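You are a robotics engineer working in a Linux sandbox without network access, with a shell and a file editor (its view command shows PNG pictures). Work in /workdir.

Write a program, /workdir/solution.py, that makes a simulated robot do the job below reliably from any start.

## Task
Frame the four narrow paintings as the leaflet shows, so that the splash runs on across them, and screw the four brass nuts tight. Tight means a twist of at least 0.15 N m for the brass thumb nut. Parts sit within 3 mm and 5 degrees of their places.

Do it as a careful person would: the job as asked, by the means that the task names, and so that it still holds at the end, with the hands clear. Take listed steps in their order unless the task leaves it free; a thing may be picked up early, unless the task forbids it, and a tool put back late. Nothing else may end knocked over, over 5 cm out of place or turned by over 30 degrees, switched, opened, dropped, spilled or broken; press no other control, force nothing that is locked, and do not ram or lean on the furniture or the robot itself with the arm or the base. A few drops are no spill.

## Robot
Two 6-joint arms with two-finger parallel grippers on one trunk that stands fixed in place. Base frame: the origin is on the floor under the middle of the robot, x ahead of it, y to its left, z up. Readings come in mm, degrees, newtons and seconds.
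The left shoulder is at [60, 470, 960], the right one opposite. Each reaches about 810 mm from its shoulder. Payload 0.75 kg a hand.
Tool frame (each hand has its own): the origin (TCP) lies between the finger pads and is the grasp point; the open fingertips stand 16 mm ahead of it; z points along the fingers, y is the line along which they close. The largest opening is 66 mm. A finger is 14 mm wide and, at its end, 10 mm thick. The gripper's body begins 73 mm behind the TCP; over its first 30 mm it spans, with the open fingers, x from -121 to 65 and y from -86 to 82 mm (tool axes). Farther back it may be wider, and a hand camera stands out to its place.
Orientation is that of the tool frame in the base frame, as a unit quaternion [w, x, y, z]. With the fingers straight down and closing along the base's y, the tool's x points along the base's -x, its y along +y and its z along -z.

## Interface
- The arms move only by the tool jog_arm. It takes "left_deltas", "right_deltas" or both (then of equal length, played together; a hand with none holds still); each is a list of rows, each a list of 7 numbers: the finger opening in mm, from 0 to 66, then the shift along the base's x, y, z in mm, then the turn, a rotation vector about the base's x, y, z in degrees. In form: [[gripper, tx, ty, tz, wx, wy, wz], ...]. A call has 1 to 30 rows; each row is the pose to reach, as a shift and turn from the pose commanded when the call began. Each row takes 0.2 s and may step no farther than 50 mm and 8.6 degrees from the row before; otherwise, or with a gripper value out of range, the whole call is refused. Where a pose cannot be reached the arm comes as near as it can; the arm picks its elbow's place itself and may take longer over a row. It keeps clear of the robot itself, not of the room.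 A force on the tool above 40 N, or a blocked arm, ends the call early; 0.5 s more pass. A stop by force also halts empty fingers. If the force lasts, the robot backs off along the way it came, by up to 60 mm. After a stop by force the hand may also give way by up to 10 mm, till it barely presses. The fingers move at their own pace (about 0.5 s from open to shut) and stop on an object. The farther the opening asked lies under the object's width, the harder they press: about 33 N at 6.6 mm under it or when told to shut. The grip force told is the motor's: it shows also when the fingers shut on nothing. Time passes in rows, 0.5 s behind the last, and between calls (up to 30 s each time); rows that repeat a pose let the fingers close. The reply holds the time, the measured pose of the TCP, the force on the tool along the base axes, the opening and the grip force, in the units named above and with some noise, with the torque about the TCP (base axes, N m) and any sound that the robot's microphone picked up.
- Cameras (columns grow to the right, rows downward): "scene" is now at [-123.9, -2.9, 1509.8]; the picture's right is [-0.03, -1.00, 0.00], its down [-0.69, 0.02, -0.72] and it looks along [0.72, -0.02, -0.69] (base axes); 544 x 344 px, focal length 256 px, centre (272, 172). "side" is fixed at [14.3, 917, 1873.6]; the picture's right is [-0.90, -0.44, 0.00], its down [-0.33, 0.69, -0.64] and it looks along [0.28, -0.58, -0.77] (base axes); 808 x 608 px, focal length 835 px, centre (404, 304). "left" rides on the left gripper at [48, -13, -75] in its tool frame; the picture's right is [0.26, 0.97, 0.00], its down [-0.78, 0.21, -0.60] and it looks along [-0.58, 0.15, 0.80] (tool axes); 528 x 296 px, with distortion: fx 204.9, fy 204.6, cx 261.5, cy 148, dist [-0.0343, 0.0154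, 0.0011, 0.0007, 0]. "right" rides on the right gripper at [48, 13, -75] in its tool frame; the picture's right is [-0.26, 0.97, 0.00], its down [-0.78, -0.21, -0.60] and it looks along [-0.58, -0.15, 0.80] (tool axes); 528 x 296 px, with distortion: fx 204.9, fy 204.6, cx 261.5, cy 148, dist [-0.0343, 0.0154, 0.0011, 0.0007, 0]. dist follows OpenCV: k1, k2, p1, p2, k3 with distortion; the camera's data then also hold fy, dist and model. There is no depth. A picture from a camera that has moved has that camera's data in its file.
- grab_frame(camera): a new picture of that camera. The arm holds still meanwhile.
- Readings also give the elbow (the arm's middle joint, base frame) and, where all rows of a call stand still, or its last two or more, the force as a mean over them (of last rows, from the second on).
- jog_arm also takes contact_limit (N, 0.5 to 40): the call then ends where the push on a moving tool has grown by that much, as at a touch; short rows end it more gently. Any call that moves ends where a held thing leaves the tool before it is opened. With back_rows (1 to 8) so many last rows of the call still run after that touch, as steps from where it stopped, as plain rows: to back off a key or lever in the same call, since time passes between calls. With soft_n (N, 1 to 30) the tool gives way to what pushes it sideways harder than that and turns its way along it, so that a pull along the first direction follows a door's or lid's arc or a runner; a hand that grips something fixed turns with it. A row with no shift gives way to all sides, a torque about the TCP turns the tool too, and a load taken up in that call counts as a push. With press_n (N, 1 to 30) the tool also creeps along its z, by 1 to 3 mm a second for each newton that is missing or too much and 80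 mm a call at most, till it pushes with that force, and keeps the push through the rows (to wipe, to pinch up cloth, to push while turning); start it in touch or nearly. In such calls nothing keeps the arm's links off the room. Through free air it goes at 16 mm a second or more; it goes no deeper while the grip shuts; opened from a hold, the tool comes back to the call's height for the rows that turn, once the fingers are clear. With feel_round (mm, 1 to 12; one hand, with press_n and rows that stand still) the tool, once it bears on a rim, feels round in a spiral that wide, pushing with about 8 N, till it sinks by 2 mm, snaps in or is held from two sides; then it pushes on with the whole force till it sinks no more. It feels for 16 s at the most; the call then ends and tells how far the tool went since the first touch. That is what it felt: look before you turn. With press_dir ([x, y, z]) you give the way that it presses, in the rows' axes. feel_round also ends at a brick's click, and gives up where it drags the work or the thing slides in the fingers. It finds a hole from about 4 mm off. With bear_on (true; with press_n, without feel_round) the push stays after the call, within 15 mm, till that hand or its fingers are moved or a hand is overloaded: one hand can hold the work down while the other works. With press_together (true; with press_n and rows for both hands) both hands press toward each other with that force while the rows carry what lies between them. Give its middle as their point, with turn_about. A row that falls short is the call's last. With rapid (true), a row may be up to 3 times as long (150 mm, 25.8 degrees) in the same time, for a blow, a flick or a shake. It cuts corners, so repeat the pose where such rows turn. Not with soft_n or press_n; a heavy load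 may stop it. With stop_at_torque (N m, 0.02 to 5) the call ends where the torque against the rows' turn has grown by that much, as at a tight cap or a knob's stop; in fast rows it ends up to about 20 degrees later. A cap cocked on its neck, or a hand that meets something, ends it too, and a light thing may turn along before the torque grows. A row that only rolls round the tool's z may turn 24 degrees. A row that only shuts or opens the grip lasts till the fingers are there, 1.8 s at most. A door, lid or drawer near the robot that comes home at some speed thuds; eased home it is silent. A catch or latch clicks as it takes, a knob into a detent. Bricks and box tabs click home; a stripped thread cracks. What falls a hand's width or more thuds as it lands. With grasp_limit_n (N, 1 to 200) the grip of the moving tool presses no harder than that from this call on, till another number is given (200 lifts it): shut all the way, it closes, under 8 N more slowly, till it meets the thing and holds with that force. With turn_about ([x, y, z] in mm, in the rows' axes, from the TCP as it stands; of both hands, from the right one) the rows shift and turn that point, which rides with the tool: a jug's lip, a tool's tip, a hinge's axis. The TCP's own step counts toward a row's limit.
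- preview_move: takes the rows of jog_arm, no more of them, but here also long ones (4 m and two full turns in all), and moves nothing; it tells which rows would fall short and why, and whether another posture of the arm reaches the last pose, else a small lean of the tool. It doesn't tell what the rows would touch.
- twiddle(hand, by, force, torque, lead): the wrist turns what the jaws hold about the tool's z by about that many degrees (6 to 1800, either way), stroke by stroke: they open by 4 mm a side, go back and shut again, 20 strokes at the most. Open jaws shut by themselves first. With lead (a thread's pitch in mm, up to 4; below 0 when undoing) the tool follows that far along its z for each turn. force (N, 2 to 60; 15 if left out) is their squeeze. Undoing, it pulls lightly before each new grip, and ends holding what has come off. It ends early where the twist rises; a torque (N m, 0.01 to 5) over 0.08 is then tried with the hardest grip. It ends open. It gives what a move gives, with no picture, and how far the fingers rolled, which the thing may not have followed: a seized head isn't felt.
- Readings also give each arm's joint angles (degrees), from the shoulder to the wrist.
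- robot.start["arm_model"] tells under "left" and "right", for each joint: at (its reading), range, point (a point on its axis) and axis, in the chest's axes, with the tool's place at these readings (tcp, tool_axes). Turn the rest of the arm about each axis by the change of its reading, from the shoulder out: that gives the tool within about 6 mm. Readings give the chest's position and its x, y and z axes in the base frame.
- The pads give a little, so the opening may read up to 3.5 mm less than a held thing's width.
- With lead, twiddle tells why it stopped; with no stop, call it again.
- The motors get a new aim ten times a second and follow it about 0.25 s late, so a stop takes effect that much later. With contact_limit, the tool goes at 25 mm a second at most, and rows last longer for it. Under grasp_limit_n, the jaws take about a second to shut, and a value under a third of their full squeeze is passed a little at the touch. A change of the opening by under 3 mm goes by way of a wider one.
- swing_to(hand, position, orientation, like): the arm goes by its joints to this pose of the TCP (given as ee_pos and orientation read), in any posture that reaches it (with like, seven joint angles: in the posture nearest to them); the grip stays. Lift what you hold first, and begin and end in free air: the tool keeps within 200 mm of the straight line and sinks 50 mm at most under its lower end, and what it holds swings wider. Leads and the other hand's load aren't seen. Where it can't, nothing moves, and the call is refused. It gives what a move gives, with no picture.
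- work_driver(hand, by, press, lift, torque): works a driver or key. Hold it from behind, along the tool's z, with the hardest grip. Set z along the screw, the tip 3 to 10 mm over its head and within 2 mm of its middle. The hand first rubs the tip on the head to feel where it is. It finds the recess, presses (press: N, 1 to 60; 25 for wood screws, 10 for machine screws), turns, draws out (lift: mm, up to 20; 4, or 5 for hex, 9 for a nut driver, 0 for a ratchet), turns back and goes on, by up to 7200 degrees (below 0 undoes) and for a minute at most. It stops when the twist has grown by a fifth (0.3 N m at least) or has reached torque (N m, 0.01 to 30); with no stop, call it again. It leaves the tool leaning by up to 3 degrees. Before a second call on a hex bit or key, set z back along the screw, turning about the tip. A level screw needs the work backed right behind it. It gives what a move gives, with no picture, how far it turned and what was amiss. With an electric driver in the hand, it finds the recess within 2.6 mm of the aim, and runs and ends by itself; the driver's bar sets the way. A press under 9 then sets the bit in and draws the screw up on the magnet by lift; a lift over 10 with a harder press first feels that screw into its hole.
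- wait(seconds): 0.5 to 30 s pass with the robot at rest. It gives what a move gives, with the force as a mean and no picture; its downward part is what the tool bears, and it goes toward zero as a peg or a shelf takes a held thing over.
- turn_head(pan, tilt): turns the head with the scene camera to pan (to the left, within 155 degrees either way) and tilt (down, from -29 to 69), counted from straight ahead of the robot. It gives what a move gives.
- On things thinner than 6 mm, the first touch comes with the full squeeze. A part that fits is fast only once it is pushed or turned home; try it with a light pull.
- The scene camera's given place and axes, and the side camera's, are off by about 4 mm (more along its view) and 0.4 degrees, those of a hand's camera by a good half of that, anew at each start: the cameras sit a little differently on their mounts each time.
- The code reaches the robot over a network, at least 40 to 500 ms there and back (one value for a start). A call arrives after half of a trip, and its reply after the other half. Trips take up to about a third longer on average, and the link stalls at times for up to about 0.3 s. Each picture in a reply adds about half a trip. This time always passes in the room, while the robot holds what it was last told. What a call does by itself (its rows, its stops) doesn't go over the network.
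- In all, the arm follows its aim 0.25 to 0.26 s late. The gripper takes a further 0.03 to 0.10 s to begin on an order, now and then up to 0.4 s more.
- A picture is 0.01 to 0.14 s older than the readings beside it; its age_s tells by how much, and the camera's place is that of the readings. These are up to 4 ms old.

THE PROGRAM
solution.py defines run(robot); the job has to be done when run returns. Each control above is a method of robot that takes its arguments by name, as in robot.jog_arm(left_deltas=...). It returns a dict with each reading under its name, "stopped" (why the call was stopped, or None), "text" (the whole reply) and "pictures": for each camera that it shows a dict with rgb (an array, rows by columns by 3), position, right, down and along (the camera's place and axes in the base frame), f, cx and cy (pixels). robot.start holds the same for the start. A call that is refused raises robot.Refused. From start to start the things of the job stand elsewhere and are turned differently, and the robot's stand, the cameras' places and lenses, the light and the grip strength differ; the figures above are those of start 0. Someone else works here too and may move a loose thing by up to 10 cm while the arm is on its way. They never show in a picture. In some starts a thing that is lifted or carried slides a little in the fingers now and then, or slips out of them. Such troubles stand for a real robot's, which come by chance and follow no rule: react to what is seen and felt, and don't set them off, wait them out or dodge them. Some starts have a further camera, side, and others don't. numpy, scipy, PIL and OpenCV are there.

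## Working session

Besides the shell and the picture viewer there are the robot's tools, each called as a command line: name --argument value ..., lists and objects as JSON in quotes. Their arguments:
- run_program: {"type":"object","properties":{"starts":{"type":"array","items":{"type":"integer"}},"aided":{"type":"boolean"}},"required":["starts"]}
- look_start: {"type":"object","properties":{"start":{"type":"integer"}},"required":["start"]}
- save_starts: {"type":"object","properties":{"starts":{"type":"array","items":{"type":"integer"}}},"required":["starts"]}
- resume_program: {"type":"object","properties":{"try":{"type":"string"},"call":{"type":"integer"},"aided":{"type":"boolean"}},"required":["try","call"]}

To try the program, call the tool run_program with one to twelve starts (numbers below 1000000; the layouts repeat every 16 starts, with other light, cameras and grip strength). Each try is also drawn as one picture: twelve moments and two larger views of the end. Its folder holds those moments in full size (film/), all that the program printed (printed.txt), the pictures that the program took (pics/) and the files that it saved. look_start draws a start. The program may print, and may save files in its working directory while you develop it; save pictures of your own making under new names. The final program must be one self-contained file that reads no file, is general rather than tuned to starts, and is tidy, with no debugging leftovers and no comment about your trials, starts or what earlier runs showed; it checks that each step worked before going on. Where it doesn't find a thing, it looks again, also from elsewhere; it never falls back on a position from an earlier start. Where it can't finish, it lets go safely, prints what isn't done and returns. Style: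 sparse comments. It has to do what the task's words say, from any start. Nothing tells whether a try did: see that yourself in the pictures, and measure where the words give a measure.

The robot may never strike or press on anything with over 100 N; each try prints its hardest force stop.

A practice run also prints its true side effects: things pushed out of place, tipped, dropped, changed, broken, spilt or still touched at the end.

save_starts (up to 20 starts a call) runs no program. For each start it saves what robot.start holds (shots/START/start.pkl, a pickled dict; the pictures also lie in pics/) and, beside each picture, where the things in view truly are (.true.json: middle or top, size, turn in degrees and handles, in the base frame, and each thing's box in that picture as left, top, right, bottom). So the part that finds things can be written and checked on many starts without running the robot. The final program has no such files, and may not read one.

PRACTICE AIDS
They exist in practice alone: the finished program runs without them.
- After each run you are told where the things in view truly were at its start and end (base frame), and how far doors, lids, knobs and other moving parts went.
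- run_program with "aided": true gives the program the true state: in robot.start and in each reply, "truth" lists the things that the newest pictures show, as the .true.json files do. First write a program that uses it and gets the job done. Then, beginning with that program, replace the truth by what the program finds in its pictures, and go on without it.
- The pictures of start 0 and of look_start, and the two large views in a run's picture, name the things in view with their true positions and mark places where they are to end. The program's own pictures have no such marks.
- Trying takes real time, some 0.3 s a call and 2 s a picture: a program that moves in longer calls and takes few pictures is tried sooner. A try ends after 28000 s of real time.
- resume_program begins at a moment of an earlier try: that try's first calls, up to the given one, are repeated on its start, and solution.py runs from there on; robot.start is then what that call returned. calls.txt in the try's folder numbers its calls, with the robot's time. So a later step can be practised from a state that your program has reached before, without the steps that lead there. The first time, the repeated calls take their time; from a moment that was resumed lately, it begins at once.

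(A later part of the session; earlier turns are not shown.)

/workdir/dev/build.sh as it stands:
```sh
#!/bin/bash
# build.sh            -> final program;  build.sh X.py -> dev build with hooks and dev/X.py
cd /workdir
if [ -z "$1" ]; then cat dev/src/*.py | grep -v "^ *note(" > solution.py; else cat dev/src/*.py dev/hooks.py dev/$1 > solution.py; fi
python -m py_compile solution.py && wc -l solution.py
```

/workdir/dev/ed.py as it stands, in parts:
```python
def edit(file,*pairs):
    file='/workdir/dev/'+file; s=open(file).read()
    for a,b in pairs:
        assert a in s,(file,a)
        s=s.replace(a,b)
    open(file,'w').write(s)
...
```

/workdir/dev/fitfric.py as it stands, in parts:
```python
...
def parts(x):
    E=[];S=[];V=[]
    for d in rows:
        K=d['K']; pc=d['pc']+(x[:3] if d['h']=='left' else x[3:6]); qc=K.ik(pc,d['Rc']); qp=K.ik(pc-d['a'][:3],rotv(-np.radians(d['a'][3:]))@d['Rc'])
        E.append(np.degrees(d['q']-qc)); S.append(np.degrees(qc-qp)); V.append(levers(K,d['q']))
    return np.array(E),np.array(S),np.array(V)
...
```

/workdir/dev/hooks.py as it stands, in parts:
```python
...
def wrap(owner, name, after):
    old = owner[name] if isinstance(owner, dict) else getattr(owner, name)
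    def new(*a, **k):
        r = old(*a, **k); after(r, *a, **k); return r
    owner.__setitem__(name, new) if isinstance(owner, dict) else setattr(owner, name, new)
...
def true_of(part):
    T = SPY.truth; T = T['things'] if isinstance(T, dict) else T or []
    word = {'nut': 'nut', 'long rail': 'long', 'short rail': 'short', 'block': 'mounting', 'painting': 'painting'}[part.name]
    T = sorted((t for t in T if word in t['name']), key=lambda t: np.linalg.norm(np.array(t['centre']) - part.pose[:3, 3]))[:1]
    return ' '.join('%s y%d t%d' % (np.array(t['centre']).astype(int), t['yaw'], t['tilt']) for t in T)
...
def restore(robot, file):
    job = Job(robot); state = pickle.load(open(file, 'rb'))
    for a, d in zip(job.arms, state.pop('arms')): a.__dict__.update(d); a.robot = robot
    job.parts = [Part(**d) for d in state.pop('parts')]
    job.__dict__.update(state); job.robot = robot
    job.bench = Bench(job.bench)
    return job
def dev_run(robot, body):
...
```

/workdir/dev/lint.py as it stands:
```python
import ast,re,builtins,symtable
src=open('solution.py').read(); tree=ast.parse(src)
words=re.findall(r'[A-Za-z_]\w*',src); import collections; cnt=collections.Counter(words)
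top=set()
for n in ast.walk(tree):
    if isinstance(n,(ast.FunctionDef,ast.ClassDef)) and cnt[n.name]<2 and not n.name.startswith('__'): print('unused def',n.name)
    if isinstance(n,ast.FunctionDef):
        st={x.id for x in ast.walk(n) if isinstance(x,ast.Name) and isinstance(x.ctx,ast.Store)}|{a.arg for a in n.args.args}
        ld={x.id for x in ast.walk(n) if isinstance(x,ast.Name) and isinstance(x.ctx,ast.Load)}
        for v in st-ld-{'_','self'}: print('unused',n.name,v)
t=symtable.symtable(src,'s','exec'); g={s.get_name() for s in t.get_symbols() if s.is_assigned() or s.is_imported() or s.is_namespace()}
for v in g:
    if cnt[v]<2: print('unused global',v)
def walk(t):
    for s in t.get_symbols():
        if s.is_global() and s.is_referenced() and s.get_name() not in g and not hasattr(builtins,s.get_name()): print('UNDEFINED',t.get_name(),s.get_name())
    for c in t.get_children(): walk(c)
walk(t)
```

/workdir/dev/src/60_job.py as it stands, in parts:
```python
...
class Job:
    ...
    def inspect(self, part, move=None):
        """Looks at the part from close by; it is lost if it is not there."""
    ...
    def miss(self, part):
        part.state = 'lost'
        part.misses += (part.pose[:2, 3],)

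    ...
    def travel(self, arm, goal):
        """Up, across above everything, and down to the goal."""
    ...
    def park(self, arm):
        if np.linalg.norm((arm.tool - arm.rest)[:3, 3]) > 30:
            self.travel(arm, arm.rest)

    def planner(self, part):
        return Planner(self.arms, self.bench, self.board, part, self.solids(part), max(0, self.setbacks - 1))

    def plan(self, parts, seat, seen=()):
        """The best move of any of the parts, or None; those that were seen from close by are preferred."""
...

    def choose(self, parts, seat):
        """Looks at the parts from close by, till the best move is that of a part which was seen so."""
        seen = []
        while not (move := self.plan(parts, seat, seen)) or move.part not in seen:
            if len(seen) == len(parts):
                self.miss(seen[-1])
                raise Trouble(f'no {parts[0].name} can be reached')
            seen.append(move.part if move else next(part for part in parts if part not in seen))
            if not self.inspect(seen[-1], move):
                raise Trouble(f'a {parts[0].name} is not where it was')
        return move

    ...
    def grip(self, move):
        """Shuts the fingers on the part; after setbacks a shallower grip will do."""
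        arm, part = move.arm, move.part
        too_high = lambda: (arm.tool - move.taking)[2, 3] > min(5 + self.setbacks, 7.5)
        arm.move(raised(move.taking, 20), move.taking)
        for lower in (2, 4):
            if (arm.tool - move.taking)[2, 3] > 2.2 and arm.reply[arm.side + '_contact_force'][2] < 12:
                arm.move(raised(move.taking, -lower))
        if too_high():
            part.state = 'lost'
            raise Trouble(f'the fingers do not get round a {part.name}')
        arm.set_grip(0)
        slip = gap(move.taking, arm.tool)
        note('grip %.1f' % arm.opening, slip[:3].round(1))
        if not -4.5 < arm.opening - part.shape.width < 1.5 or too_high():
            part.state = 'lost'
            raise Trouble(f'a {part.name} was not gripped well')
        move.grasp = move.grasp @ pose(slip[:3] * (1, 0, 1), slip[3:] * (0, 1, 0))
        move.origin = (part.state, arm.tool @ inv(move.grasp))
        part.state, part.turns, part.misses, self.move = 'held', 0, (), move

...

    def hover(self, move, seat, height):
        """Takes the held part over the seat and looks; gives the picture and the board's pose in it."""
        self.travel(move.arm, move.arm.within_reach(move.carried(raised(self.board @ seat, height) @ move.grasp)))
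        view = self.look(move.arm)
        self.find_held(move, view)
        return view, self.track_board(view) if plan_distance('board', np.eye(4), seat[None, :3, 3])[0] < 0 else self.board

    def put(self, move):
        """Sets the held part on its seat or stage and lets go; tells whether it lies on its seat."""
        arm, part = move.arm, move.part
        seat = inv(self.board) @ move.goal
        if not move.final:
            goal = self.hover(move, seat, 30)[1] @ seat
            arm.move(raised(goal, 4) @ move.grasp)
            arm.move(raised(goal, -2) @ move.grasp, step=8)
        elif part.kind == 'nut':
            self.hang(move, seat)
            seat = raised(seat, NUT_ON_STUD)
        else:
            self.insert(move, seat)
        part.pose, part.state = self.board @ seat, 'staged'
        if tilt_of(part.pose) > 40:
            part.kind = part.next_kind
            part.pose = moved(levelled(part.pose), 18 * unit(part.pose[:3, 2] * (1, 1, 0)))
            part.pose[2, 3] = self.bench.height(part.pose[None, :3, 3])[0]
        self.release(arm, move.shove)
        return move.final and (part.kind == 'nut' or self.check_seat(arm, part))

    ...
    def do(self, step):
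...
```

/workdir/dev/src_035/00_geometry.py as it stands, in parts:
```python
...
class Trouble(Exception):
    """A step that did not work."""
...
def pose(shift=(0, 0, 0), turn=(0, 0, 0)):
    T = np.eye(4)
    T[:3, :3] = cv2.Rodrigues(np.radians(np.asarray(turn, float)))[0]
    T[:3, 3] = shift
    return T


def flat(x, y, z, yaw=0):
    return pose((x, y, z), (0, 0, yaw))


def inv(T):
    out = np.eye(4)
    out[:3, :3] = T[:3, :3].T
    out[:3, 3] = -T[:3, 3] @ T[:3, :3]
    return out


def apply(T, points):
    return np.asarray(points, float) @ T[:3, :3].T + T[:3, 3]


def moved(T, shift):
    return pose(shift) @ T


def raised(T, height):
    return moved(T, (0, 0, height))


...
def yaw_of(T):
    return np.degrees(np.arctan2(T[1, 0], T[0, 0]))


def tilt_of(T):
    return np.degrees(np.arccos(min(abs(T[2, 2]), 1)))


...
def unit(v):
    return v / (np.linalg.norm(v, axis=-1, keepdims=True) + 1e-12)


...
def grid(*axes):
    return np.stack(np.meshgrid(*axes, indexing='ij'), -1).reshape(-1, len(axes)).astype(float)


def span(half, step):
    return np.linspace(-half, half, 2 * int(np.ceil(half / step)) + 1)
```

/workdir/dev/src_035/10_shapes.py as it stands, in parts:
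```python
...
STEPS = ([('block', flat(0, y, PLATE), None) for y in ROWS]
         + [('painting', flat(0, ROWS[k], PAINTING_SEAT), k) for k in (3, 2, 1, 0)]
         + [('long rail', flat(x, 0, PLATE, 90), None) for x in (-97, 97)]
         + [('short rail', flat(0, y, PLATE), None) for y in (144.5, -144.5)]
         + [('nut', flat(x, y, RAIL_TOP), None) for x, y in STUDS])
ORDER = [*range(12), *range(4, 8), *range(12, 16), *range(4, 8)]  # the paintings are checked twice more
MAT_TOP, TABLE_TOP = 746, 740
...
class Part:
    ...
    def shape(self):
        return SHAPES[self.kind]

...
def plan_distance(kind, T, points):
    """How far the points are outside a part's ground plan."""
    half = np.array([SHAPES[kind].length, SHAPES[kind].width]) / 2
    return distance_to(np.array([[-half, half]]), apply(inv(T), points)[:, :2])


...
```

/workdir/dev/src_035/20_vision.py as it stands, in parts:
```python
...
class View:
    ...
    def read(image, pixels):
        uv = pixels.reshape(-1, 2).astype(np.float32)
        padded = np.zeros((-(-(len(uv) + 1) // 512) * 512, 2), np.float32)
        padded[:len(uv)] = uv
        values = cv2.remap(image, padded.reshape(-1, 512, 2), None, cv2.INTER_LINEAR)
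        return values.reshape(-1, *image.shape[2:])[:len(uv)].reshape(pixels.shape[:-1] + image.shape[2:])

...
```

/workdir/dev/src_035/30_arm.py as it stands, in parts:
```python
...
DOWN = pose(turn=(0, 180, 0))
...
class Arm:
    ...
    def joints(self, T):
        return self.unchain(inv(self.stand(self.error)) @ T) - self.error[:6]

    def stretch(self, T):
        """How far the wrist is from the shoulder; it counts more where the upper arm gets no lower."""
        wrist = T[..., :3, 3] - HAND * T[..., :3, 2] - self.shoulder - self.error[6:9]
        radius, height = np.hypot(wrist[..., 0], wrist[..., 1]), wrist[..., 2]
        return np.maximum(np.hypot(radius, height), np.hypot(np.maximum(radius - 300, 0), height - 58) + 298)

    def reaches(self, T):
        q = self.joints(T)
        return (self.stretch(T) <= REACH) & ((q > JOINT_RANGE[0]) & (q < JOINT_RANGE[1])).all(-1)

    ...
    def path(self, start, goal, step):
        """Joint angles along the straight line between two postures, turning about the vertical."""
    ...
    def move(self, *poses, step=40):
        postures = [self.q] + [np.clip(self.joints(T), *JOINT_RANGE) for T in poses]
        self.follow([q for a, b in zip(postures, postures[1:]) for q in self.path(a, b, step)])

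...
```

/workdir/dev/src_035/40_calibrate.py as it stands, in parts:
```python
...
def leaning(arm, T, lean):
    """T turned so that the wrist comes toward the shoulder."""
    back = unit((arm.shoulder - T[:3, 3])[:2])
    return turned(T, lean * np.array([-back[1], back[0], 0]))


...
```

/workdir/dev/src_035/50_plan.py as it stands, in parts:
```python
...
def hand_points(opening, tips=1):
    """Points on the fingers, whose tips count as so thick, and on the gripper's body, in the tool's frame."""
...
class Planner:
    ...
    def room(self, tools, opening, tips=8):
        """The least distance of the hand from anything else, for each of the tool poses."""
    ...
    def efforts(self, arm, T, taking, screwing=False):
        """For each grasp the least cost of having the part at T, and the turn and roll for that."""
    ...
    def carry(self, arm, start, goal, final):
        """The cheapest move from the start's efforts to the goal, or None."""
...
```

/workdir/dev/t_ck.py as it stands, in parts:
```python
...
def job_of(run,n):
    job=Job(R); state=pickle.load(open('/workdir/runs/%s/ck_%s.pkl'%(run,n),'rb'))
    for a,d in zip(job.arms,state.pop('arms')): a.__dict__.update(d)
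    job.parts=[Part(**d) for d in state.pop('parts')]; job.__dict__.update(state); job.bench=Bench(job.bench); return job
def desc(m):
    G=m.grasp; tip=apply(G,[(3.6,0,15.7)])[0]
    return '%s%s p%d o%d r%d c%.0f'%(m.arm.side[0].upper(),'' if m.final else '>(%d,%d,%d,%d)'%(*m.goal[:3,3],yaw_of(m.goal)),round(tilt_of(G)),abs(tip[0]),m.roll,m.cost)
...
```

View /tmp/m.png

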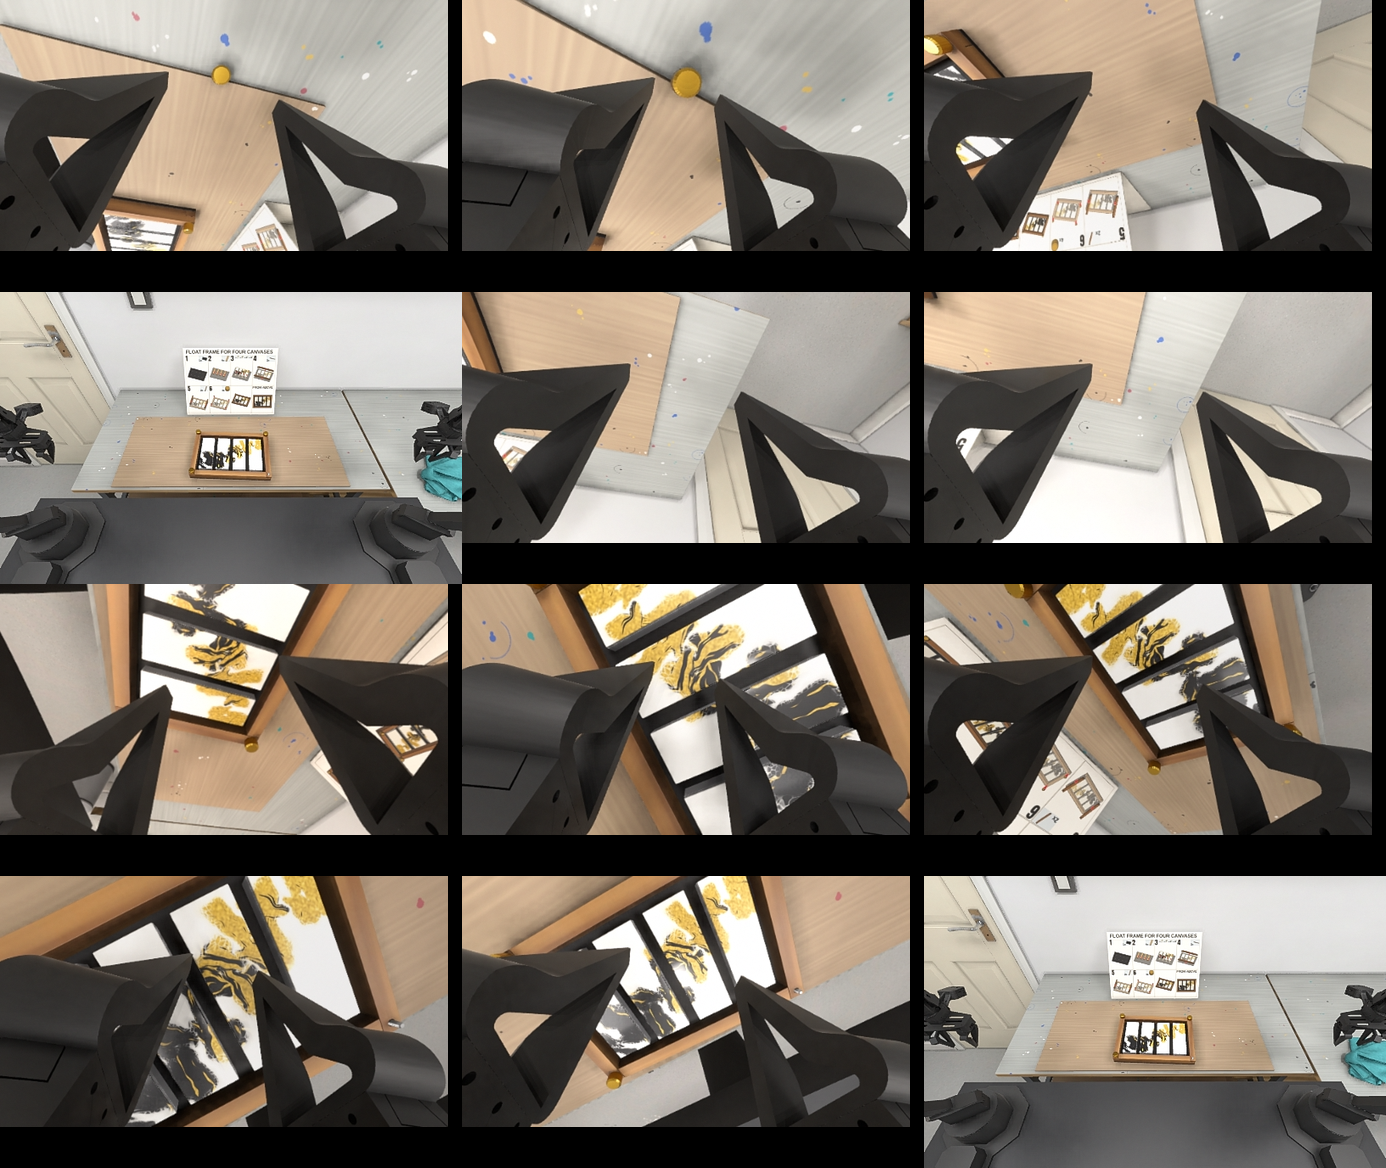

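```bash
cd /workdir; nproc; for d in runs/02[1-9]_* runs/03*; do [ -f $d/notes.txt ] && awk -v d=$(basename $d) '/\] plan /{p=$0} /\] grip /{if (p ~ /plan painting/ && p !~ / r0 /) print d, p, "|", $0}' $d/notes.txt; done | cut -c1-170; sed -n 1,60p dev/src/10_shapes.py; grep -n "CHECKPOINT" runs/031_start127/notes.txt | head -12; grep -n "def leaning" -A12 dev/src/*.py
```

```text
2
021_start40 [163 270] plan painting left>(357,-37,767,89) p0 o37 r-10 c17 at [624. 215. 747.] | [167 278] grip 49.7 [ 0.1  0.1 -1.3]
022_start52 [189 405] plan painting right>(353,-9,767,88) p42 o58 r5 c24 at [387. -74. 762.] | [195 418] grip 49.3 [-3.3  2.9 -2.6]
022_start52 [206 448] plan painting right>(353,-9,767,88) p28 o58 r10 c18 at [390. -73. 765.] | [212 463] grip 49.4 [ 0.2 -0.1 -1.1]
022_start54 [223 378] plan painting left p10 o37 r-10 c8 at [582. 260. 746.] | [227 383] grip 49.6 [-0.1  1.5 -0.1]
022_start54 [245 422] plan painting right p28 o37 r5 c8 at [412. -21. 762.] | [251 430] grip 48.8 [-3.6 -0.5 -3.4]
022_start56 [157 308] plan painting left>(361,-31,767,90) p0 o58 r-10 c19 at [628. 217. 745.] | [161 318] grip 50.1 [0.4 0.6 0.4]
023_start58 [258 446] plan painting left p20 o37 r5 c4 at [667. 327. 746.] | [262 454] grip 48.9 [ 0.8 -0.1 -2.6]
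023_start58 [275 507] plan painting left p10 o37 r10 c5 at [665. 349. 744.] | [280 516] grip 50.2 [-0.6  0.4  0.2]
023_start63 [265 542] plan painting left p10 o37 r-10 c10 at [679. 370. 740.] | [269 550] grip 50.2 [ 1.1 -1.9 -0.2]
027_start102 [171 316] plan painting left p10 o37 r-10 c8 at [572. 268. 746.] | [175 321] grip 49.7 [ 0.   0.3 -0.1]
027_start104 [162 373] plan painting left>(355,-31,767,89) p0 o58 r-10 c17 at [622. 217. 746.] | [166 381] grip 49.9 [ 0.2 -0.4  0.4]
027_start111 [218 423] plan painting left p10 o37 r-10 c10 at [689. 362. 740.] | [222 430] grip 49.4 [-0.8  0.7 -2.7]
031_start113 [196 352] plan painting left p0 o37 r5 c3 at [300. 253. 746.] | [200 358] grip 49.7 [1.1 0.3 0.3]
031_start114 [202 385] plan painting left p0 o37 r-5 c3 at [301. 281. 746.] | [206 391] grip 49.7 [-0.5 -0.4 -0.7]
031_start118 [183 405] plan painting left p10 o37 r-10 c8 at [573. 267. 747.] | [187 413] grip 49.6 [-1.4  0.   0.1]
031_start122 [224 389] plan painting left p10 o37 r10 c5 at [656. 339. 743.] | [228 396] grip 49.7 [ 0.6  0.3 -0.1]
031_start127 [221 394] plan painting left p10 o37 r-10 c10 at [688. 370. 740.] | [225 400] grip 50.0 [-0.6  0.3 -0.9]
033_start130 [389 1436] plan painting left p0 o37 r-5 c3 at [296. 290. 745.] | [393 1442] grip 49.6 [-0.   1.1 -1. ]
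033_start130 [404 1460] plan painting left p0 o37 r-5 c3 at [294. 291. 745.] | [408 1466] grip 49.5 [-0.3  0.6 -0.9]
033_start135 [303 595] plan painting left p10 o15 r-5 c23 at [410.  75. 754.] | [309 610] grip 15.5 [-5.1 -5.  -8.1]
033_start136 [185 503] plan painting left>(363,-37,767,89) p0 o58 r-10 c18 at [629. 212. 746.] | [190 515] grip 49.5 [ 0.2  0.2 -0.9]
033_start136 [201 536] plan painting left>(363,-37,767,89) p0 o58 r-10 c15 at [614. 214. 746.] | [205 547] grip 50.1 [ 0.6 -0.9  0. ]
# ---------------------------------------------------------------- the parts

def cuboid(length, width, low, high, x=0, chamfer=0):
    levels = [(0, low), (0, high - chamfer), (chamfer, high)] if chamfer else [(0, low), (0, high)]
    return np.array([(x + a * (length / 2 - c), b * (width / 2 - c), z)
                     for c, z in levels for a in (-1, 1) for b in (-1, 1)], float)


def lathe(profile, x=0, y=0, sides=16):
    angles = np.arange(sides) * 2 * np.pi / sides
    return np.array([(x + r * np.cos(a), y + r * np.sin(a), z) for r, z in profile for a in angles])


def edge_samples(corners, step=4):
    """Rows of point, tangent, the two faces' normals and the length that the point stands for."""
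    hull = ConvexHull(corners)
    normals, rows = hull.equations[:, :3], []
    for i, triangle in enumerate(hull.simplices):
        for k, j in enumerate(hull.neighbors[i]):
            if j > i and normals[i] @ normals[j] < 0.9999:
                a, b = corners[np.delete(triangle, k)]
                length = np.linalg.norm(b - a)
                count = int(np.ceil(length / step))
                rows += [np.r_[a + (n + 0.5) / count * (b - a), (b - a) / length,
                               normals[i], normals[j], length / count] for n in range(count)]
    return np.array(rows)


FACES = ('canvas', 'light', 'bore')  # sought at the edge of the top face, not at the outline


class Shape:
    """Convex pieces, each with the colour that its outline is sought in (or None)."""

    def __init__(self, *pieces, upright=np.eye(4)):
        self.upright = upright
        self.pieces, self.colours = zip(*pieces)
        self.corners = np.vstack(self.pieces)
        self.boxes = np.array([(corners.min(0), corners.max(0)) for corners, _ in pieces])
        self.length, self.width, self.height = self.boxes[:, 1].max(0) - self.boxes[:, 0].min(0)
        self.edges = []
        for k, (corners, colour) in enumerate(pieces):
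            rows = edge_samples(corners)
            if colour in FACES:
                self.edges.append(rows[rows[:, 2] > corners[:, 2].max() - 0.1] * np.r_[np.ones(12), 1 + 2 * (colour == 'bore')])
            else:
                self.edges.append(rows[distance_to(np.delete(self.boxes, k, 0), rows[:, :3]) > 0.1])

    def outline(self, eye):
        """For each piece the edge samples that bound it as seen from the eye."""
        for k, (rows, colour) in enumerate(zip(self.edges, self.colours)):
            ray = eye - rows[:, :3]
            facing = [(ray * rows[:, n:n + 3]).sum(1) > 0 for n in (6, 9)]
            if colour in FACES:
                yield k, rows
            elif colour:
                yield k, rows[facing[0] != facing[1]]

    def hides(self, points, eye, but=None):
        """Which of the points have a piece between them and the eye."""
37:[41 72] CHECKPOINT 0 call 41
82:[74 152] CHECKPOINT 1 call 74
121:[99 190] CHECKPOINT 2 call 99
181:[123 228] CHECKPOINT 3 call 123
239:[144 267] CHECKPOINT 4 call 144
271:[169 311] CHECKPOINT 5 call 169
330:[196 353] CHECKPOINT 6 call 196
359:[218 389] CHECKPOINT 7 call 218
447:[240 428] CHECKPOINT 8 call 240
499:[272 477] CHECKPOINT 9 call 272
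575:[304 525] CHECKPOINT 10 call 304
673:[353 628] CHECKPOINT 11 call 353
dev/src/40_calibrate.py:8:def leaning(arm, T, lean):
dev/src/40_calibrate.py-9-    """T turned so that the wrist comes toward the shoulder."""
dev/src/40_calibrate.py-10-    back = unit((arm.shoulder - T[:3, 3])[:2])
dev/src/40_calibrate.py-11-    return turned(T, lean * np.array([-back[1], back[0], 0]))
dev/src/40_calibrate.py-12-
dev/src/40_calibrate.py-13-
dev/src/40_calibrate.py-14-def sighting(arm, target, yaw, lean, distance):
dev/src/40_calibrate.py-15-    """A pose from which the free upper part of the hand's picture shows the target."""
dev/src/40_calibrate.py-16-    sight = MOUNT[arm.side] @ np.r_[distance * unit(np.array([0, -0.3, 1])), 1]
dev/src/40_calibrate.py-17-    T = turned(flat(*target, yaw) @ DOWN, (*lean, 0))
dev/src/40_calibrate.py-18-    for extra in range(0, 21, 5):
dev/src/40_calibrate.py-19-        trial = leaning(arm, T, extra) @ pose(-sight[:3])
dev/src/40_calibrate.py-20-        if arm.stretch(trial) < REACH - 15:
```

```bash
cd /workdir; cat dev/ed.py; python - <<'E'
exec(open('dev/ed.py').read())
edit('src/60_job.py',
("""            if len(seen) == len(parts):
                self.miss(seen[-1])
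                raise Trouble(f'no {parts[0].name} can be reached')
""","""            if len(seen) == len(parts):
                if not self.draw_near(seen[-1]):
                    self.miss(seen[-1])
                raise Trouble(f'no {parts[0].name} can be reached')
"""),
("""    def choose(self, parts, seat):
""","""    def draw_near(self, part):
        \"\"\"Sets the shut fingers lightly on a part that lies far off and drags it nearer; tells whether it could try.\"\"\"
        distance = lambda arm, point: np.linalg.norm((point - arm.shoulder)[:2])
        arm = min(self.arms, key=lambda arm: distance(arm, part.pose[:3, 3]))
        if part.name == 'nut' or distance(arm, part.pose[:3, 3]) < 560:
            return False
        spots = apply(part.pose, grid(span(0.3 * part.shape.length, 10), [0], [part.shape.height]))
        for spot in sorted(spots, key=lambda spot: distance(arm, spot))[:6]:
            pull = 55 * unit((arm.shoulder - spot) * (1, 1, 0))
            upright = flat(*spot, np.degrees(np.arctan2(-pull[1], -pull[0]))) @ DOWN
            for tool in (leaning(arm, upright, lean) @ pose((-3.6, 0, -15.7)) for lean in range(10, 46, 5)):
                way = [raised(tool, 12), raised(tool, -5), raised(moved(tool, pull), -5), raised(moved(tool, pull), 25)]
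                if arm.reaches(np.array(way)).all() and self.planner(part).room(np.array(way), 4).min() > 2:
                    arm.grip = 4
                    self.travel(arm, way[0])
                    arm.move(*way[1:], step=5)
                    part.pose, part.state, part.misses = moved(part.pose, 0.6 * pull), 'lost', ()
                    return True
        return False

    def choose(self, parts, seat):
"""),
("""        arm.move(raised(move.taking, 20), move.taking)
        for lower in (2, 4):
            if (arm.tool - move.taking)[2, 3] > 2.2 and arm.reply[arm.side + '_contact_force'][2] < 12:
                arm.move(raised(move.taking, -lower))
""","""        sunk = raised(move.taking, -0.25 * abs(move.roll) * (part.kind == 'painting'))  # for the higher finger's sake
        arm.move(raised(sunk, 20), sunk)
        for lower in (2, 4):
            if (arm.tool - sunk)[2, 3] > 2.2 and arm.reply[arm.side + '_contact_force'][2] < 12:
                arm.move(raised(sunk, -lower))
"""))
E
grep -n "^def span" -A4 dev/src/*.py; grep -n "'painting':" dev/src/10_shapes.py
cat > dev/p_d.py <<'E'
CK = eval(open('/workdir/dev/ck.txt').read())
def body(robot):
    job = restore(robot, '/workdir/runs/%s/ck_%d.pkl' % CK[:2])
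    step = STEPS[ORDER[CK[1]]]
    part = [p for p in job.parts if p.panel == step[2]][0]
    job.inspect(part)
    arm = job.arms[0]
    # push it out of reach, as a failed grip does
    T = part.pose; out = T[:3, 1] * np.sign(T[0, 1])
    edge = T[:3, 3] - 25 * out
    up = flat(*edge[:2], TABLE_TOP + 8, np.degrees(np.arctan2(out[1], out[0]))) @ DOWN
    tool = leaning(arm, up, 35) @ pose((-3.6, 0, -15.7))
    arm.grip = 30
    job.travel(arm, raised(moved(tool, -18 * out), 20)); arm.move(moved(tool, -18 * out)); arm.move(moved(tool, 24 * out), step=6); arm.move(raised(tool, 25))
    job.inspect(part); print('pushed to', part.pose[:3, 3].round(), round(yaw_of(part.pose)), true_of(part))
    wrap(Job, 'draw_near', lambda r, job, part: print('drag', r))
    wrap(Job, 'inspect', lambda r, job, part, *a: print('seen', r, part.pose[:3, 3].round(), round(yaw_of(part.pose)), true_of(part)))
    job.do(step)
    for arm in job.arms: job.park(arm)
def run(robot): dev_run(robot, body)
E
cat > /tmp/t.py <<'E'
exec(open('dev/t_ck.py').read())
job=job_of('031_start127',7)
part=[p for p in job.parts if p.kind=='painting' and p.state=='loose'][0]; print(part.pose[:3,3],yaw_of(part.pose))
job.travel=lambda arm,T: print('travel',T[:3,3].round(),'tilt',round(180-tilt_of(T)),'stretch',arm.stretch(T).round())
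for a in job.arms: a.move=lambda *w,**k: None
P=part.pose.copy()
for dx in (0,15,29,45,60,80):
    part.pose=moved(P,(dx,0,0)); part.state='loose'
    m=job.plan([part],STEPS[ORDER[7]][1]); print(dx, m and desc(m), job.draw_near(part))
E
dev/build.sh; python /tmp/t.py; dev/ck.sh p_d.py 031_start127 7 8
```

```text
def edit(file,*pairs):
    file='/workdir/dev/'+file; s=open(file).read()
    for a,b in pairs:
        assert a in s,(file,a)
        s=s.replace(a,b)
    open(file,'w').write(s)
def between(file,a,b,new):
    file='/workdir/dev/'+file; s=open(file).read(); i=s.index(a); j=s.index(b,i) if b else len(s)
    open(file,'w').write(s[:i]+new+s[j:])
dev/src/00_geometry.py:104:def span(half, step):
dev/src/00_geometry.py-105-    return np.linspace(-half, half, 2 * int(np.ceil(half / step)) + 1)
dev/src/00_geometry.py-106-
dev/src/00_geometry.py-107-
100:    'painting': Shape((cuboid(150, 50, 0, 16), 'canvas')),
2044 solution.py
[688.75 372.01 740.  ] 98.48579348579344
travel [683. 416. 784.] tilt 170 stretch 595.0
0 L p10 o37 r-10 c10 True
travel [697. 417. 784.] tilt 165 stretch 592.0
15 None True
travel [709. 417. 784.] tilt 160 stretch 588.0
29 None True
travel [724. 417. 784.] tilt 155 stretch 588.0
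45 None True
travel [737. 417. 783.] tilt 150 stretch 588.0
60 None True
travel [756. 408. 782.] tilt 140 stretch 584.0
80 None True
[218 389] CHECKPOINT 7 call 218
1 2.2 s swing_to
2 4.7 s swing_to
3 6.0 s turn_head
```

resume_program --try "031_start127" --call 218 --aided true

```text
start 127: the program ran to its end; ended at 479 s after 48 calls; force stops 0; side effects: none; picture: runs/036_start127/film.png
truly, at the start (base frame, mm): frame backboard middle [403.0, 45.0, 765.0], turned -90.0 degrees; mounting block middle [313.0, -210.0, 753.0], turned -90.0 degrees; narrow painting middle [688.0, 364.0, 748.0], turned 7.0 degrees; mounting block middle [381.0, -210.0, 753.0], turned -90.0 degrees; narrow painting middle [323.0, 320.0, 754.0], turned -180.0 degrees; mounting block middle [582.0, -198.0, 753.0], turned -105.0 degrees; narrow painting middle [529.0, 312.0, 754.0], turned 71.0 degrees; mounting block middle [517.0, -210.0, 753.0], turned -90.0 degrees; narrow painting middle [406.0, 320.0, 754.0], turned 0.0 degrees; long frame rail middle [552.0, 45.0, 758.0], turned -90.0 degrees; short frame rail middle [423.0, -318.0, 758.0], turned 0.0 degrees; long frame rail middle [602.0, 45.0, 758.0], turned -90.0 degrees; short frame rail middle [453.0, -386.0, 758.0], turned 1.0 degrees; brass thumb nut middle [394.0, 568.0, 748.0], turned -158.0 degrees; brass thumb nut middle [442.0, 545.0, 748.0], turned -143.0 degrees; brass thumb nut middle [342.0, 537.0, 748.0], turned 172.0 degrees
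truly, at the end (base frame, mm): frame backboard middle [400.0, 43.0, 765.0], turned -91.0 degrees; mounting block middle [401.0, 141.0, 759.0], turned 0.0 degrees; narrow painting middle [401.0, 140.0, 763.0], turned -90.0 degrees; mounting block middle [400.0, 11.0, 759.0], turned 180.0 degrees; narrow painting middle [401.0, 75.0, 763.0], turned -91.0 degrees; mounting block middle [400.0, 76.0, 759.0], turned 179.0 degrees; narrow painting middle [399.0, 10.0, 763.0], turned -90.0 degrees; mounting block middle [400.0, -54.0, 759.0], turned 179.0 degrees; narrow painting middle [400.0, -55.0, 763.0], turned -90.0 degrees; long frame rail middle [552.0, 45.0, 758.0], turned -90.0 degrees; short frame rail middle [423.0, -318.0, 758.0], turned 0.0 degrees; long frame rail middle [602.0, 45.0, 758.0], turned -90.0 degrees; short frame rail middle [453.0, -386.0, 758.0], turned 1.0 degrees; brass thumb nut middle [394.0, 568.0, 748.0], turned -158.0 degrees; brass thumb nut middle [442.0, 545.0, 748.0], turned -143.0 degrees; brass thumb nut middle [342.0, 537.0, 748.0], turned 172.0 degrees
pushed to [720. 372. 739.] 90 [720 366 748] y0 t0
seen True [720. 372. 739.] 90 [720 366 748] y0 t0
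drag True
Setback: no painting can be reached.
seen True [685. 378. 739.] 105 [685 372 748] y14 t0
seen True [685. 378. 739.] 105 [685 372 748] y14 t0
calls 48 sim 479 real 122
```

```bash
cd /workdir; grep -n "grip\|plan" runs/036_start127/notes.txt | cut -c1-140; python - <<'E'
exec(open('dev/ed.py').read())
edit('src/60_job.py',
("""        seat = inv(self.board) @ move.goal
        if not move.final:
""","""        seat = inv(self.board) @ move.goal
        if part.name == 'nut':
            self.skim(move)
        if not move.final:
"""),
("""    def hover(self, move, seat, height):
""","""    def skim(self, move):
        \"\"\"Carries a nut low as far as the way is clear, since it may roll off the table after a long fall.\"\"\"
        arm, planner, nut = move.arm, self.planner(move.part), move.arm.tool @ inv(move.grasp)
        start, shift = raised(arm.tool, max(12, MAT_TOP + 24 - nut[2, 3])), (move.goal - nut)[:3, 3] * (1, 1, 0)
        clear = lambda T: (arm.reaches(T) and planner.room(T[None], 20)[0] > 9
                           and plan_distance('board', self.board, apply(T, hand_points(20)[:32])).min() > 20)
        way = list(itertools.takewhile(clear, (moved(start, t * shift) for t in np.arange(0, 1, 0.02))))
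        if way and np.linalg.norm((way[-1] - start)[:3, 3]) > 40:
            arm.move(start, way[-1])

    def hover(self, move, seat, height):
"""))
E
cat > /tmp/t.py <<'E'
exec(open('dev/t_ck.py').read())
import glob,os
for run in sorted(glob.glob('runs/031_*'))[::2]:
  run=os.path.basename(run)
  for n in (12,13,14,15):
    if not os.path.exists('runs/%s/ck_%d.pkl'%(run,n)): continue
    job=job_of(run,n); kind,seat,_=STEPS[ORDER[n]]
    if kind!='nut': continue
    parts=[p for p in job.parts if p.name=='nut' and p.state=='loose']
    m=job.plan(parts,seat) if parts else None
    if not m: continue
    arm=m.arm; arm.q=arm.joints(m.taking); out=[]
    arm.move=lambda *w,**k: out.extend(T[:3,3].round() for T in w)
    job.skim(m); print(run,n,desc(m),m.part.pose[:3,3].round(),'goal',m.goal[:3,3].round(),'board',job.board[:2,3].round(),out)
E
dev/build.sh; time python /tmp/t.py; grep -n "^def plan_distance" -A6 dev/src/*.py; grep -n "^MAT_TOP\|TABLE_TOP =" dev/src/*.py
```

```text
9:[9 407] plan NONE
14:[11 409] plan NONE
20:[19 431] plan painting left p20 o37 r-10 c8 at [685. 378. 739.]
25:[21 433] plan painting left p20 o37 r-10 c8 at [685. 378. 739.]
30:[27 443] grip 49.8 [ 0.1  4.1 -1.1]
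2056 solution.py
dev/src/10_shapes.py:152:def plan_distance(kind, T, points):
dev/src/10_shapes.py-153-    """How far the points are outside a part's ground plan."""
dev/src/10_shapes.py-154-    half = np.array([SHAPES[kind].length, SHAPES[kind].width]) / 2
dev/src/10_shapes.py-155-    return distance_to(np.array([[-half, half]]), apply(inv(T), points)[:, :2])
dev/src/10_shapes.py-156-
dev/src/10_shapes.py-157-
dev/src/10_shapes.py-158-@functools.cache
dev/src/10_shapes.py:119:MAT_TOP, TABLE_TOP = 746, 740
real	0m1.703s
user	0m1.522s
sys	0m0.114s
```

```bash
cd /workdir; ls runs/031_start127/*.pkl | tr '\n' ' '; grep -n "^ORDER\|^STEPS" -A4 dev/src/*.py | head -20; ls runs/*/ck_1[3-5].pkl | tr '\n' ' '
```

```text
runs/031_start127/ck_0.pkl runs/031_start127/ck_1.pkl runs/031_start127/ck_10.pkl runs/031_start127/ck_11.pkl runs/031_start127/ck_12.pkl runs/031_start127/ck_13.pkl runs/031_start127/ck_14.pkl runs/031_start127/ck_15.pkl runs/031_start127/ck_16.pkl runs/031_start127/ck_17.pkl runs/031_start127/ck_18.pkl runs/031_start127/ck_19.pkl runs/031_start127/ck_2.pkl runs/031_start127/ck_20.pkl runs/031_start127/ck_21.pkl runs/031_start127/ck_22.pkl runs/031_start127/ck_23.pkl runs/031_start127/ck_24.pkl runs/031_start127/ck_3.pkl runs/031_start127/ck_4.pkl runs/031_start127/ck_5.pkl runs/031_start127/ck_6.pkl runs/031_start127/ck_7.pkl runs/031_start127/ck_8.pkl runs/031_start127/ck_9.pkl runs/031_start127/log.pkl dev/src/10_shapes.py:113:STEPS = ([('block', flat(0, y, PLATE), None) for y in ROWS]
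dev/src/10_shapes.py-114-         + [('painting', flat(0, ROWS[k], PAINTING_SEAT), k) for k in (3, 2, 1, 0)]
dev/src/10_shapes.py-115-         + [('long rail', flat(x, 0, PLATE, 90), None) for x in (-97, 97)]
dev/src/10_shapes.py-116-         + [('short rail', flat(0, y, PLATE), None) for y in (144.5, -144.5)]
dev/src/10_shapes.py-117-         + [('nut', flat(x, y, RAIL_TOP), None) for x, y in STUDS])
dev/src/10_shapes.py:118:ORDER = [*range(12), *range(4, 8), *range(12, 16), *range(4, 8)]  # the paintings are checked twice more
dev/src/10_shapes.py-119-MAT_TOP, TABLE_TOP = 746, 740
dev/src/10_shapes.py-120-
dev/src/10_shapes.py-121-
dev/src/10_shapes.py-122-@dataclass(eq=False)
runs/016_start3/ck_13.pkl runs/016_start3/ck_14.pkl runs/017_start0/ck_13.pkl runs/017_start0/ck_14.pkl runs/017_start0/ck_15.pkl runs/018_start13/ck_13.pkl runs/018_start3/ck_13.pkl runs/018_start3/ck_14.pkl runs/018_start43/ck_13.pkl runs/018_start43/ck_14.pkl runs/018_start43/ck_15.pkl runs/020_start43/ck_13.pkl runs/020_start43/ck_14.pkl runs/020_start43/ck_15.pkl runs/021_start35/ck_13.pkl runs/021_start35/ck_14.pkl runs/021_start35/ck_15.pkl runs/021_start37/ck_13.pkl runs/021_start37/ck_14.pkl runs/021_start37/ck_15.pkl runs/021_start39/ck_13.pkl runs/021_start39/ck_14.pkl runs/021_start39/ck_15.pkl runs/021_start40/ck_13.pkl runs/021_start40/ck_14.pkl runs/021_start40/ck_15.pkl runs/021_start44/ck_13.pkl runs/021_start44/ck_14.pkl runs/021_start44/ck_15.pkl runs/021_start48/ck_13.pkl runs/021_start48/ck_14.pkl runs/021_start48/ck_15.pkl runs/021_start50/ck_13.pkl runs/021_start50/ck_14.pkl runs/021_start50/ck_15.pkl runs/021_start59/ck_13.pkl runs/021_start59/ck_14.pkl runs/023_start91/ck_13.pkl runs/027_start100/ck_13.pkl runs/027_start100/ck_14.pkl runs/027_start100/ck_15.pkl runs/027_start103/ck_13.pkl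 runs/027_start103/ck_14.pkl runs/027_start103/ck_15.pkl runs/027_start105/ck_13.pkl runs/027_start105/ck_14.pkl runs/027_start105/ck_15.pkl runs/027_start107/ck_13.pkl runs/027_start107/ck_14.pkl runs/027_start107/ck_15.pkl runs/027_start108/ck_13.pkl runs/027_start108/ck_14.pkl runs/027_start108/ck_15.pkl runs/027_start109/ck_13.pkl runs/027_start109/ck_14.pkl runs/027_start109/ck_15.pkl runs/027_start111/ck_13.pkl runs/027_start111/ck_14.pkl runs/027_start111/ck_15.pkl runs/027_start97/ck_13.pkl runs/031_start112/ck_13.pkl runs/031_start112/ck_14.pkl runs/031_start112/ck_15.pkl runs/031_start113/ck_13.pkl runs/031_start113/ck_14.pkl runs/031_start113/ck_15.pkl runs/031_start114/ck_13.pkl runs/031_start114/ck_14.pkl runs/031_start114/ck_15.pkl runs/031_start115/ck_13.pkl runs/031_start115/ck_14.pkl runs/031_start115/ck_15.pkl runs/031_start117/ck_13.pkl runs/031_start117/ck_14.pkl runs/031_start117/ck_15.pkl runs/031_start118/ck_13.pkl runs/031_start118/ck_14.pkl runs/031_start118/ck_15.pkl runs/031_start122/ck_13.pkl runs/031_start122/ck_14.pkl runs/031_start122/ck_15.pkl runs/031_start123/ck_13.pkl runs/031_start123/ck_14.pkl runs/031_start123/ck_15.pkl runs/031_start125/ck_13.pkl runs/031_start125/ck_14.pkl runs/031_start125/ck_15.pkl runs/031_start126/ck_13.pkl runs/031_start126/ck_14.pkl runs/031_start126/ck_15.pkl runs/031_start127/ck_13.pkl runs/031_start127/ck_14.pkl runs/031_start127/ck_15.pkl runs/033_start128/ck_13.pkl runs/033_start128/ck_14.pkl runs/033_start128/ck_15.pkl runs/033_start131/ck_13.pkl runs/033_start131/ck_14.pkl runs/033_start131/ck_15.pkl runs/033_start133/ck_13.pkl runs/033_start133/ck_14.pkl runs/033_start133/ck_15.pkl runs/033_start135/ck_13.pkl runs/033_start135/ck_14.pkl runs/033_start135/ck_15.pkl runs/033_start136/ck_13.pkl runs/033_start136/ck_14.pkl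 runs/033_start136/ck_15.pkl runs/033_start139/ck_13.pkl runs/033_start139/ck_14.pkl runs/033_start139/ck_15.pkl runs/033_start141/ck_13.pkl runs/033_start141/ck_14.pkl runs/033_start141/ck_15.pkl 
```

```bash
cd /workdir; sed -i 's/(12,13,14,15)/(16,17,18,19)/' /tmp/t.py; sed -i "s/print(run,n,desc(m)/print(run[4:],n,desc(m)/; s/,out)$/,*out)/" /tmp/t.py; time timeout 60 python /tmp/t.py
```

```text
real	1m0.019s
user	1m11.021s
sys	0m2.908s
```

```bash
cd /workdir; cat > /tmp/t.py <<'E'
exec(open('dev/t_ck.py').read())
for run in ('031_start127','031_start112','031_start125','031_start118'):
    job=job_of(run,16); kind,seat,_=STEPS[ORDER[16]]
    for p in [p for p in job.parts if p.name=='nut' and p.state=='loose']:
        arm=job.arms[int(p.pose[1,3]<0)]; pl=job.planner(p)
        m=pl.carry(arm,pl.efforts(arm,p.pose,True),job.board@flat(-40,30*arm.sign,25),False)
        if not m: print('none'); continue
        arm.q=arm.joints(m.taking); out=[]
        arm.move=lambda *w,**k: out.extend(T[:3,3].round() for T in w)
        job.skim(m); print(run[4:],p.pose[:3,3].round(),'tool',arm.tool[:3,3].round(),'board',job.board[:2,3].round(),*out,flush=True)
E
time timeout 25 python /tmp/t.py; python dev/lint.py
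```

```text
start127 [337. 538. 740.] tool [337. 538. 759.] board [401.  49.] [337. 538. 789.] [352. 254. 789.]
start127 [388. 569. 740.] tool [388. 569. 759.] board [401.  49.] [388. 569. 789.] [371. 256. 789.]
start127 [519. 404. 746.] tool [519. 404. 765.] board [401.  49.] [519. 404. 789.] [443. 248. 789.]
start127 [436. 545. 740.] tool [436. 545. 759.] board [401.  49.] [436. 545. 789.] [390. 257. 789.]
start112 [320. 420. 746.] tool [320. 420. 765.] board [414.  44.] [320. 420. 789.] [347. 247. 789.]
start112 [388. 478. 746.] tool [388. 478. 765.] board [414.  44.] [388. 478. 789.] [380. 244. 789.]
start112 [540. 527. 740.] tool [540. 527. 759.] board [414.  44.] [540. 527. 789.] [437. 246. 789.]
start112 [613. 479. 746.] tool [613. 479. 765.] board [414.  44.] [613. 479. 789.] [474. 244. 789.]
start125 [335. 476. 746.] tool [335. 476. 765.] board [459.  46.] [335. 476. 789.] [382. 252. 789.]
start125 [382. 365. 746.] tool [382. 365. 765.] board [459.  46.] [382. 365. 789.] [397. 250. 789.]
start125 [473. 480. 746.] tool [473. 480. 765.] board [459.  46.] [473. 480. 789.] [442. 246. 789.]
start125 [661. 447. 746.] tool [662. 447. 766.] board [459.  46.] [662. 447. 790.] [531. 247. 790.]
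start118 [422. 387. 746.] tool [422. 387. 765.] board [408.   9.] [422. 387. 789.] [394. 212. 789.]
start118 [556. 428. 746.] tool [556. 428. 765.] board [408.   9.] [556. 428. 789.] [450. 209. 789.]
start118 [408. 525. 740.] tool [408. 525. 759.] board [408.   9.] [408. 525. 789.] [381. 213. 789.]
start118 [484. 457. 740.] tool [484. 457. 759.] board [408.   9.] [484. 457. 789.] [411. 197. 789.]
unused def run
unused global run
real	0m8.341s
user	0m10.209s
sys	0m0.405s
```

```bash
cd /workdir; python - <<'E'
exec(open('dev/ed.py').read())
edit('src/60_job.py',("planner.room(T[None], 20)[0] > 9\n","planner.room(T[None], 20)[0] > 15\n"),("hand_points(20)[:32])).min() > 20)","hand_points(20)[:32])).min() > 28)"))
E
dev/build.sh; timeout 25 python /tmp/t.py | cut -c1-120; cp solution.py dev/final_037.py; cp -r dev/src dev/src_037; diff dev/final_035.py solution.py; grep -n "note(\|open(\|pickle" solution.py
```

```text
2056 solution.py
start127 [337. 538. 740.] tool [337. 538. 759.] board [401.  49.] [337. 538. 789.] [352. 263. 789.]
start127 [388. 569. 740.] tool [388. 569. 759.] board [401.  49.] [388. 569. 789.] [371. 266. 789.]
start127 [519. 404. 746.] tool [519. 404. 765.] board [401.  49.] [519. 404. 789.] [450. 261. 789.]
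start127 [436. 545. 740.] tool [436. 545. 759.] board [401.  49.] [436. 545. 789.] [391. 266. 789.]
start112 [320. 420. 746.] tool [320. 420. 765.] board [414.  44.] [320. 420. 789.] [346. 254. 789.]
start112 [388. 478. 746.] tool [388. 478. 765.] board [414.  44.] [388. 478. 789.] [380. 252. 789.]
start112 [540. 527. 740.] tool [540. 527. 759.] board [414.  44.] [540. 527. 789.] [440. 255. 789.]
start112 [613. 479. 746.] tool [613. 479. 765.] board [414.  44.] [613. 479. 789.] [479. 252. 789.]
start125 [335. 476. 746.] tool [335. 476. 765.] board [459.  46.] [335. 476. 789.] [358. 364. 789.]
start125 [382. 365. 746.] tool [382. 365. 765.] board [459.  46.] [382. 365. 789.] [396. 256. 789.]
start125 [473. 480. 746.] tool [473. 480. 765.] board [459.  46.] [473. 480. 789.] [443. 254. 789.]
start125 [661. 447. 746.] tool [662. 447. 766.] board [459.  46.] [662. 447. 790.] [536. 254. 790.]
start118 [422. 387. 746.] tool [422. 387. 765.] board [408.   9.] [422. 387. 789.] [395. 219. 789.]
start118 [556. 428. 746.] tool [556. 428. 765.] board [408.   9.] [556. 428. 789.] [454. 217. 789.]
start118 [408. 525. 740.] tool [408. 525. 759.] board [408.   9.] [408. 525. 789.] [382. 223. 789.]
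start118 [484. 457. 740.] tool [484. 457. 759.] board [408.   9.] [484. 457. 789.] [463. 382. 789.]
1629a1630,1649
>     def draw_near(self, part):
>         """Sets the shut fingers lightly on a part that lies far off and drags it nearer; tells whether it could try."""
>         distance = lambda arm, point: np.linalg.norm((point - arm.shoulder)[:2])
>         arm = min(self.arms, key=lambda arm: distance(arm, part.pose[:3, 3]))
>         if part.name == 'nut' or distance(arm, part.pose[:3, 3]) < 560:
>             return False
>         spots = apply(part.pose, grid(span(0.3 * part.shape.length, 10), [0], [part.shape.height]))
>         for spot in sorted(spots, key=lambda spot: distance(arm, spot))[:6]:
>             pull = 55 * unit((arm.shoulder - spot) * (1, 1, 0))
>             upright = flat(*spot, np.degrees(np.arctan2(-pull[1], -pull[0]))) @ DOWN
>             for tool in (leaning(arm, upright, lean) @ pose((-3.6, 0, -15.7)) for lean in range(10, 46, 5)):
>                 way = [raised(tool, 12), raised(tool, -5), raised(moved(tool, pull), -5), raised(moved(tool, pull), 25)]
>                 if arm.reaches(np.array(way)).all() and self.planner(part).room(np.array(way), 4).min() > 2:
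>                     arm.grip = 4
>                     self.travel(arm, way[0])
>                     arm.move(*way[1:], step=5)
>                     part.pose, part.state, part.misses = moved(part.pose, 0.6 * pull), 'lost', ()
>                     return True
>         return False
> 
1635c1655,1656
<                 self.miss(seen[-1])
---
>                 if not self.draw_near(seen[-1]):
>                     self.miss(seen[-1])
1663c1684,1685
<         arm.move(raised(move.taking, 20), move.taking)
---
>         sunk = raised(move.taking, -0.25 * abs(move.roll) * (part.kind == 'painting'))  # for the higher finger's sake
>         arm.move(raised(sunk, 20), sunk)
1665,1666c1687,1688
<             if (arm.tool - move.taking)[2, 3] > 2.2 and arm.reply[arm.side + '_contact_force'][2] < 12:
<                 arm.move(raised(move.taking, -lower))
---
>             if (arm.tool - sunk)[2, 3] > 2.2 and arm.reply[arm.side + '_contact_force'][2] < 12:
>                 arm.move(raised(sunk, -lower))
1712a1735,1744
>     def skim(self, move):
>         """Carries a nut low as far as the way is clear, since it may roll off the table after a long fall."""
>         arm, planner, nut = move.arm, self.planner(move.part), move.arm.tool @ inv(move.grasp)
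>         start, shift = raised(arm.tool, max(12, MAT_TOP + 24 - nut[2, 3])), (move.goal - nut)[:3, 3] * (1, 1, 0)
>         clear = lambda T: (arm.reaches(T) and planner.room(T[None], 20)[0] > 15
>                            and plan_distance('board', self.board, apply(T, hand_points(20)[:32])).min() > 28)
>         way = list(itertools.takewhile(clear, (moved(start, t * shift) for t in np.arange(0, 1, 0.02))))
>         if way and np.linalg.norm((way[-1] - start)[:3, 3]) > 40:
>             arm.move(start, way[-1])
> 
1723a1756,1757
>         if part.name == 'nut':
>             self.skim(move)
```

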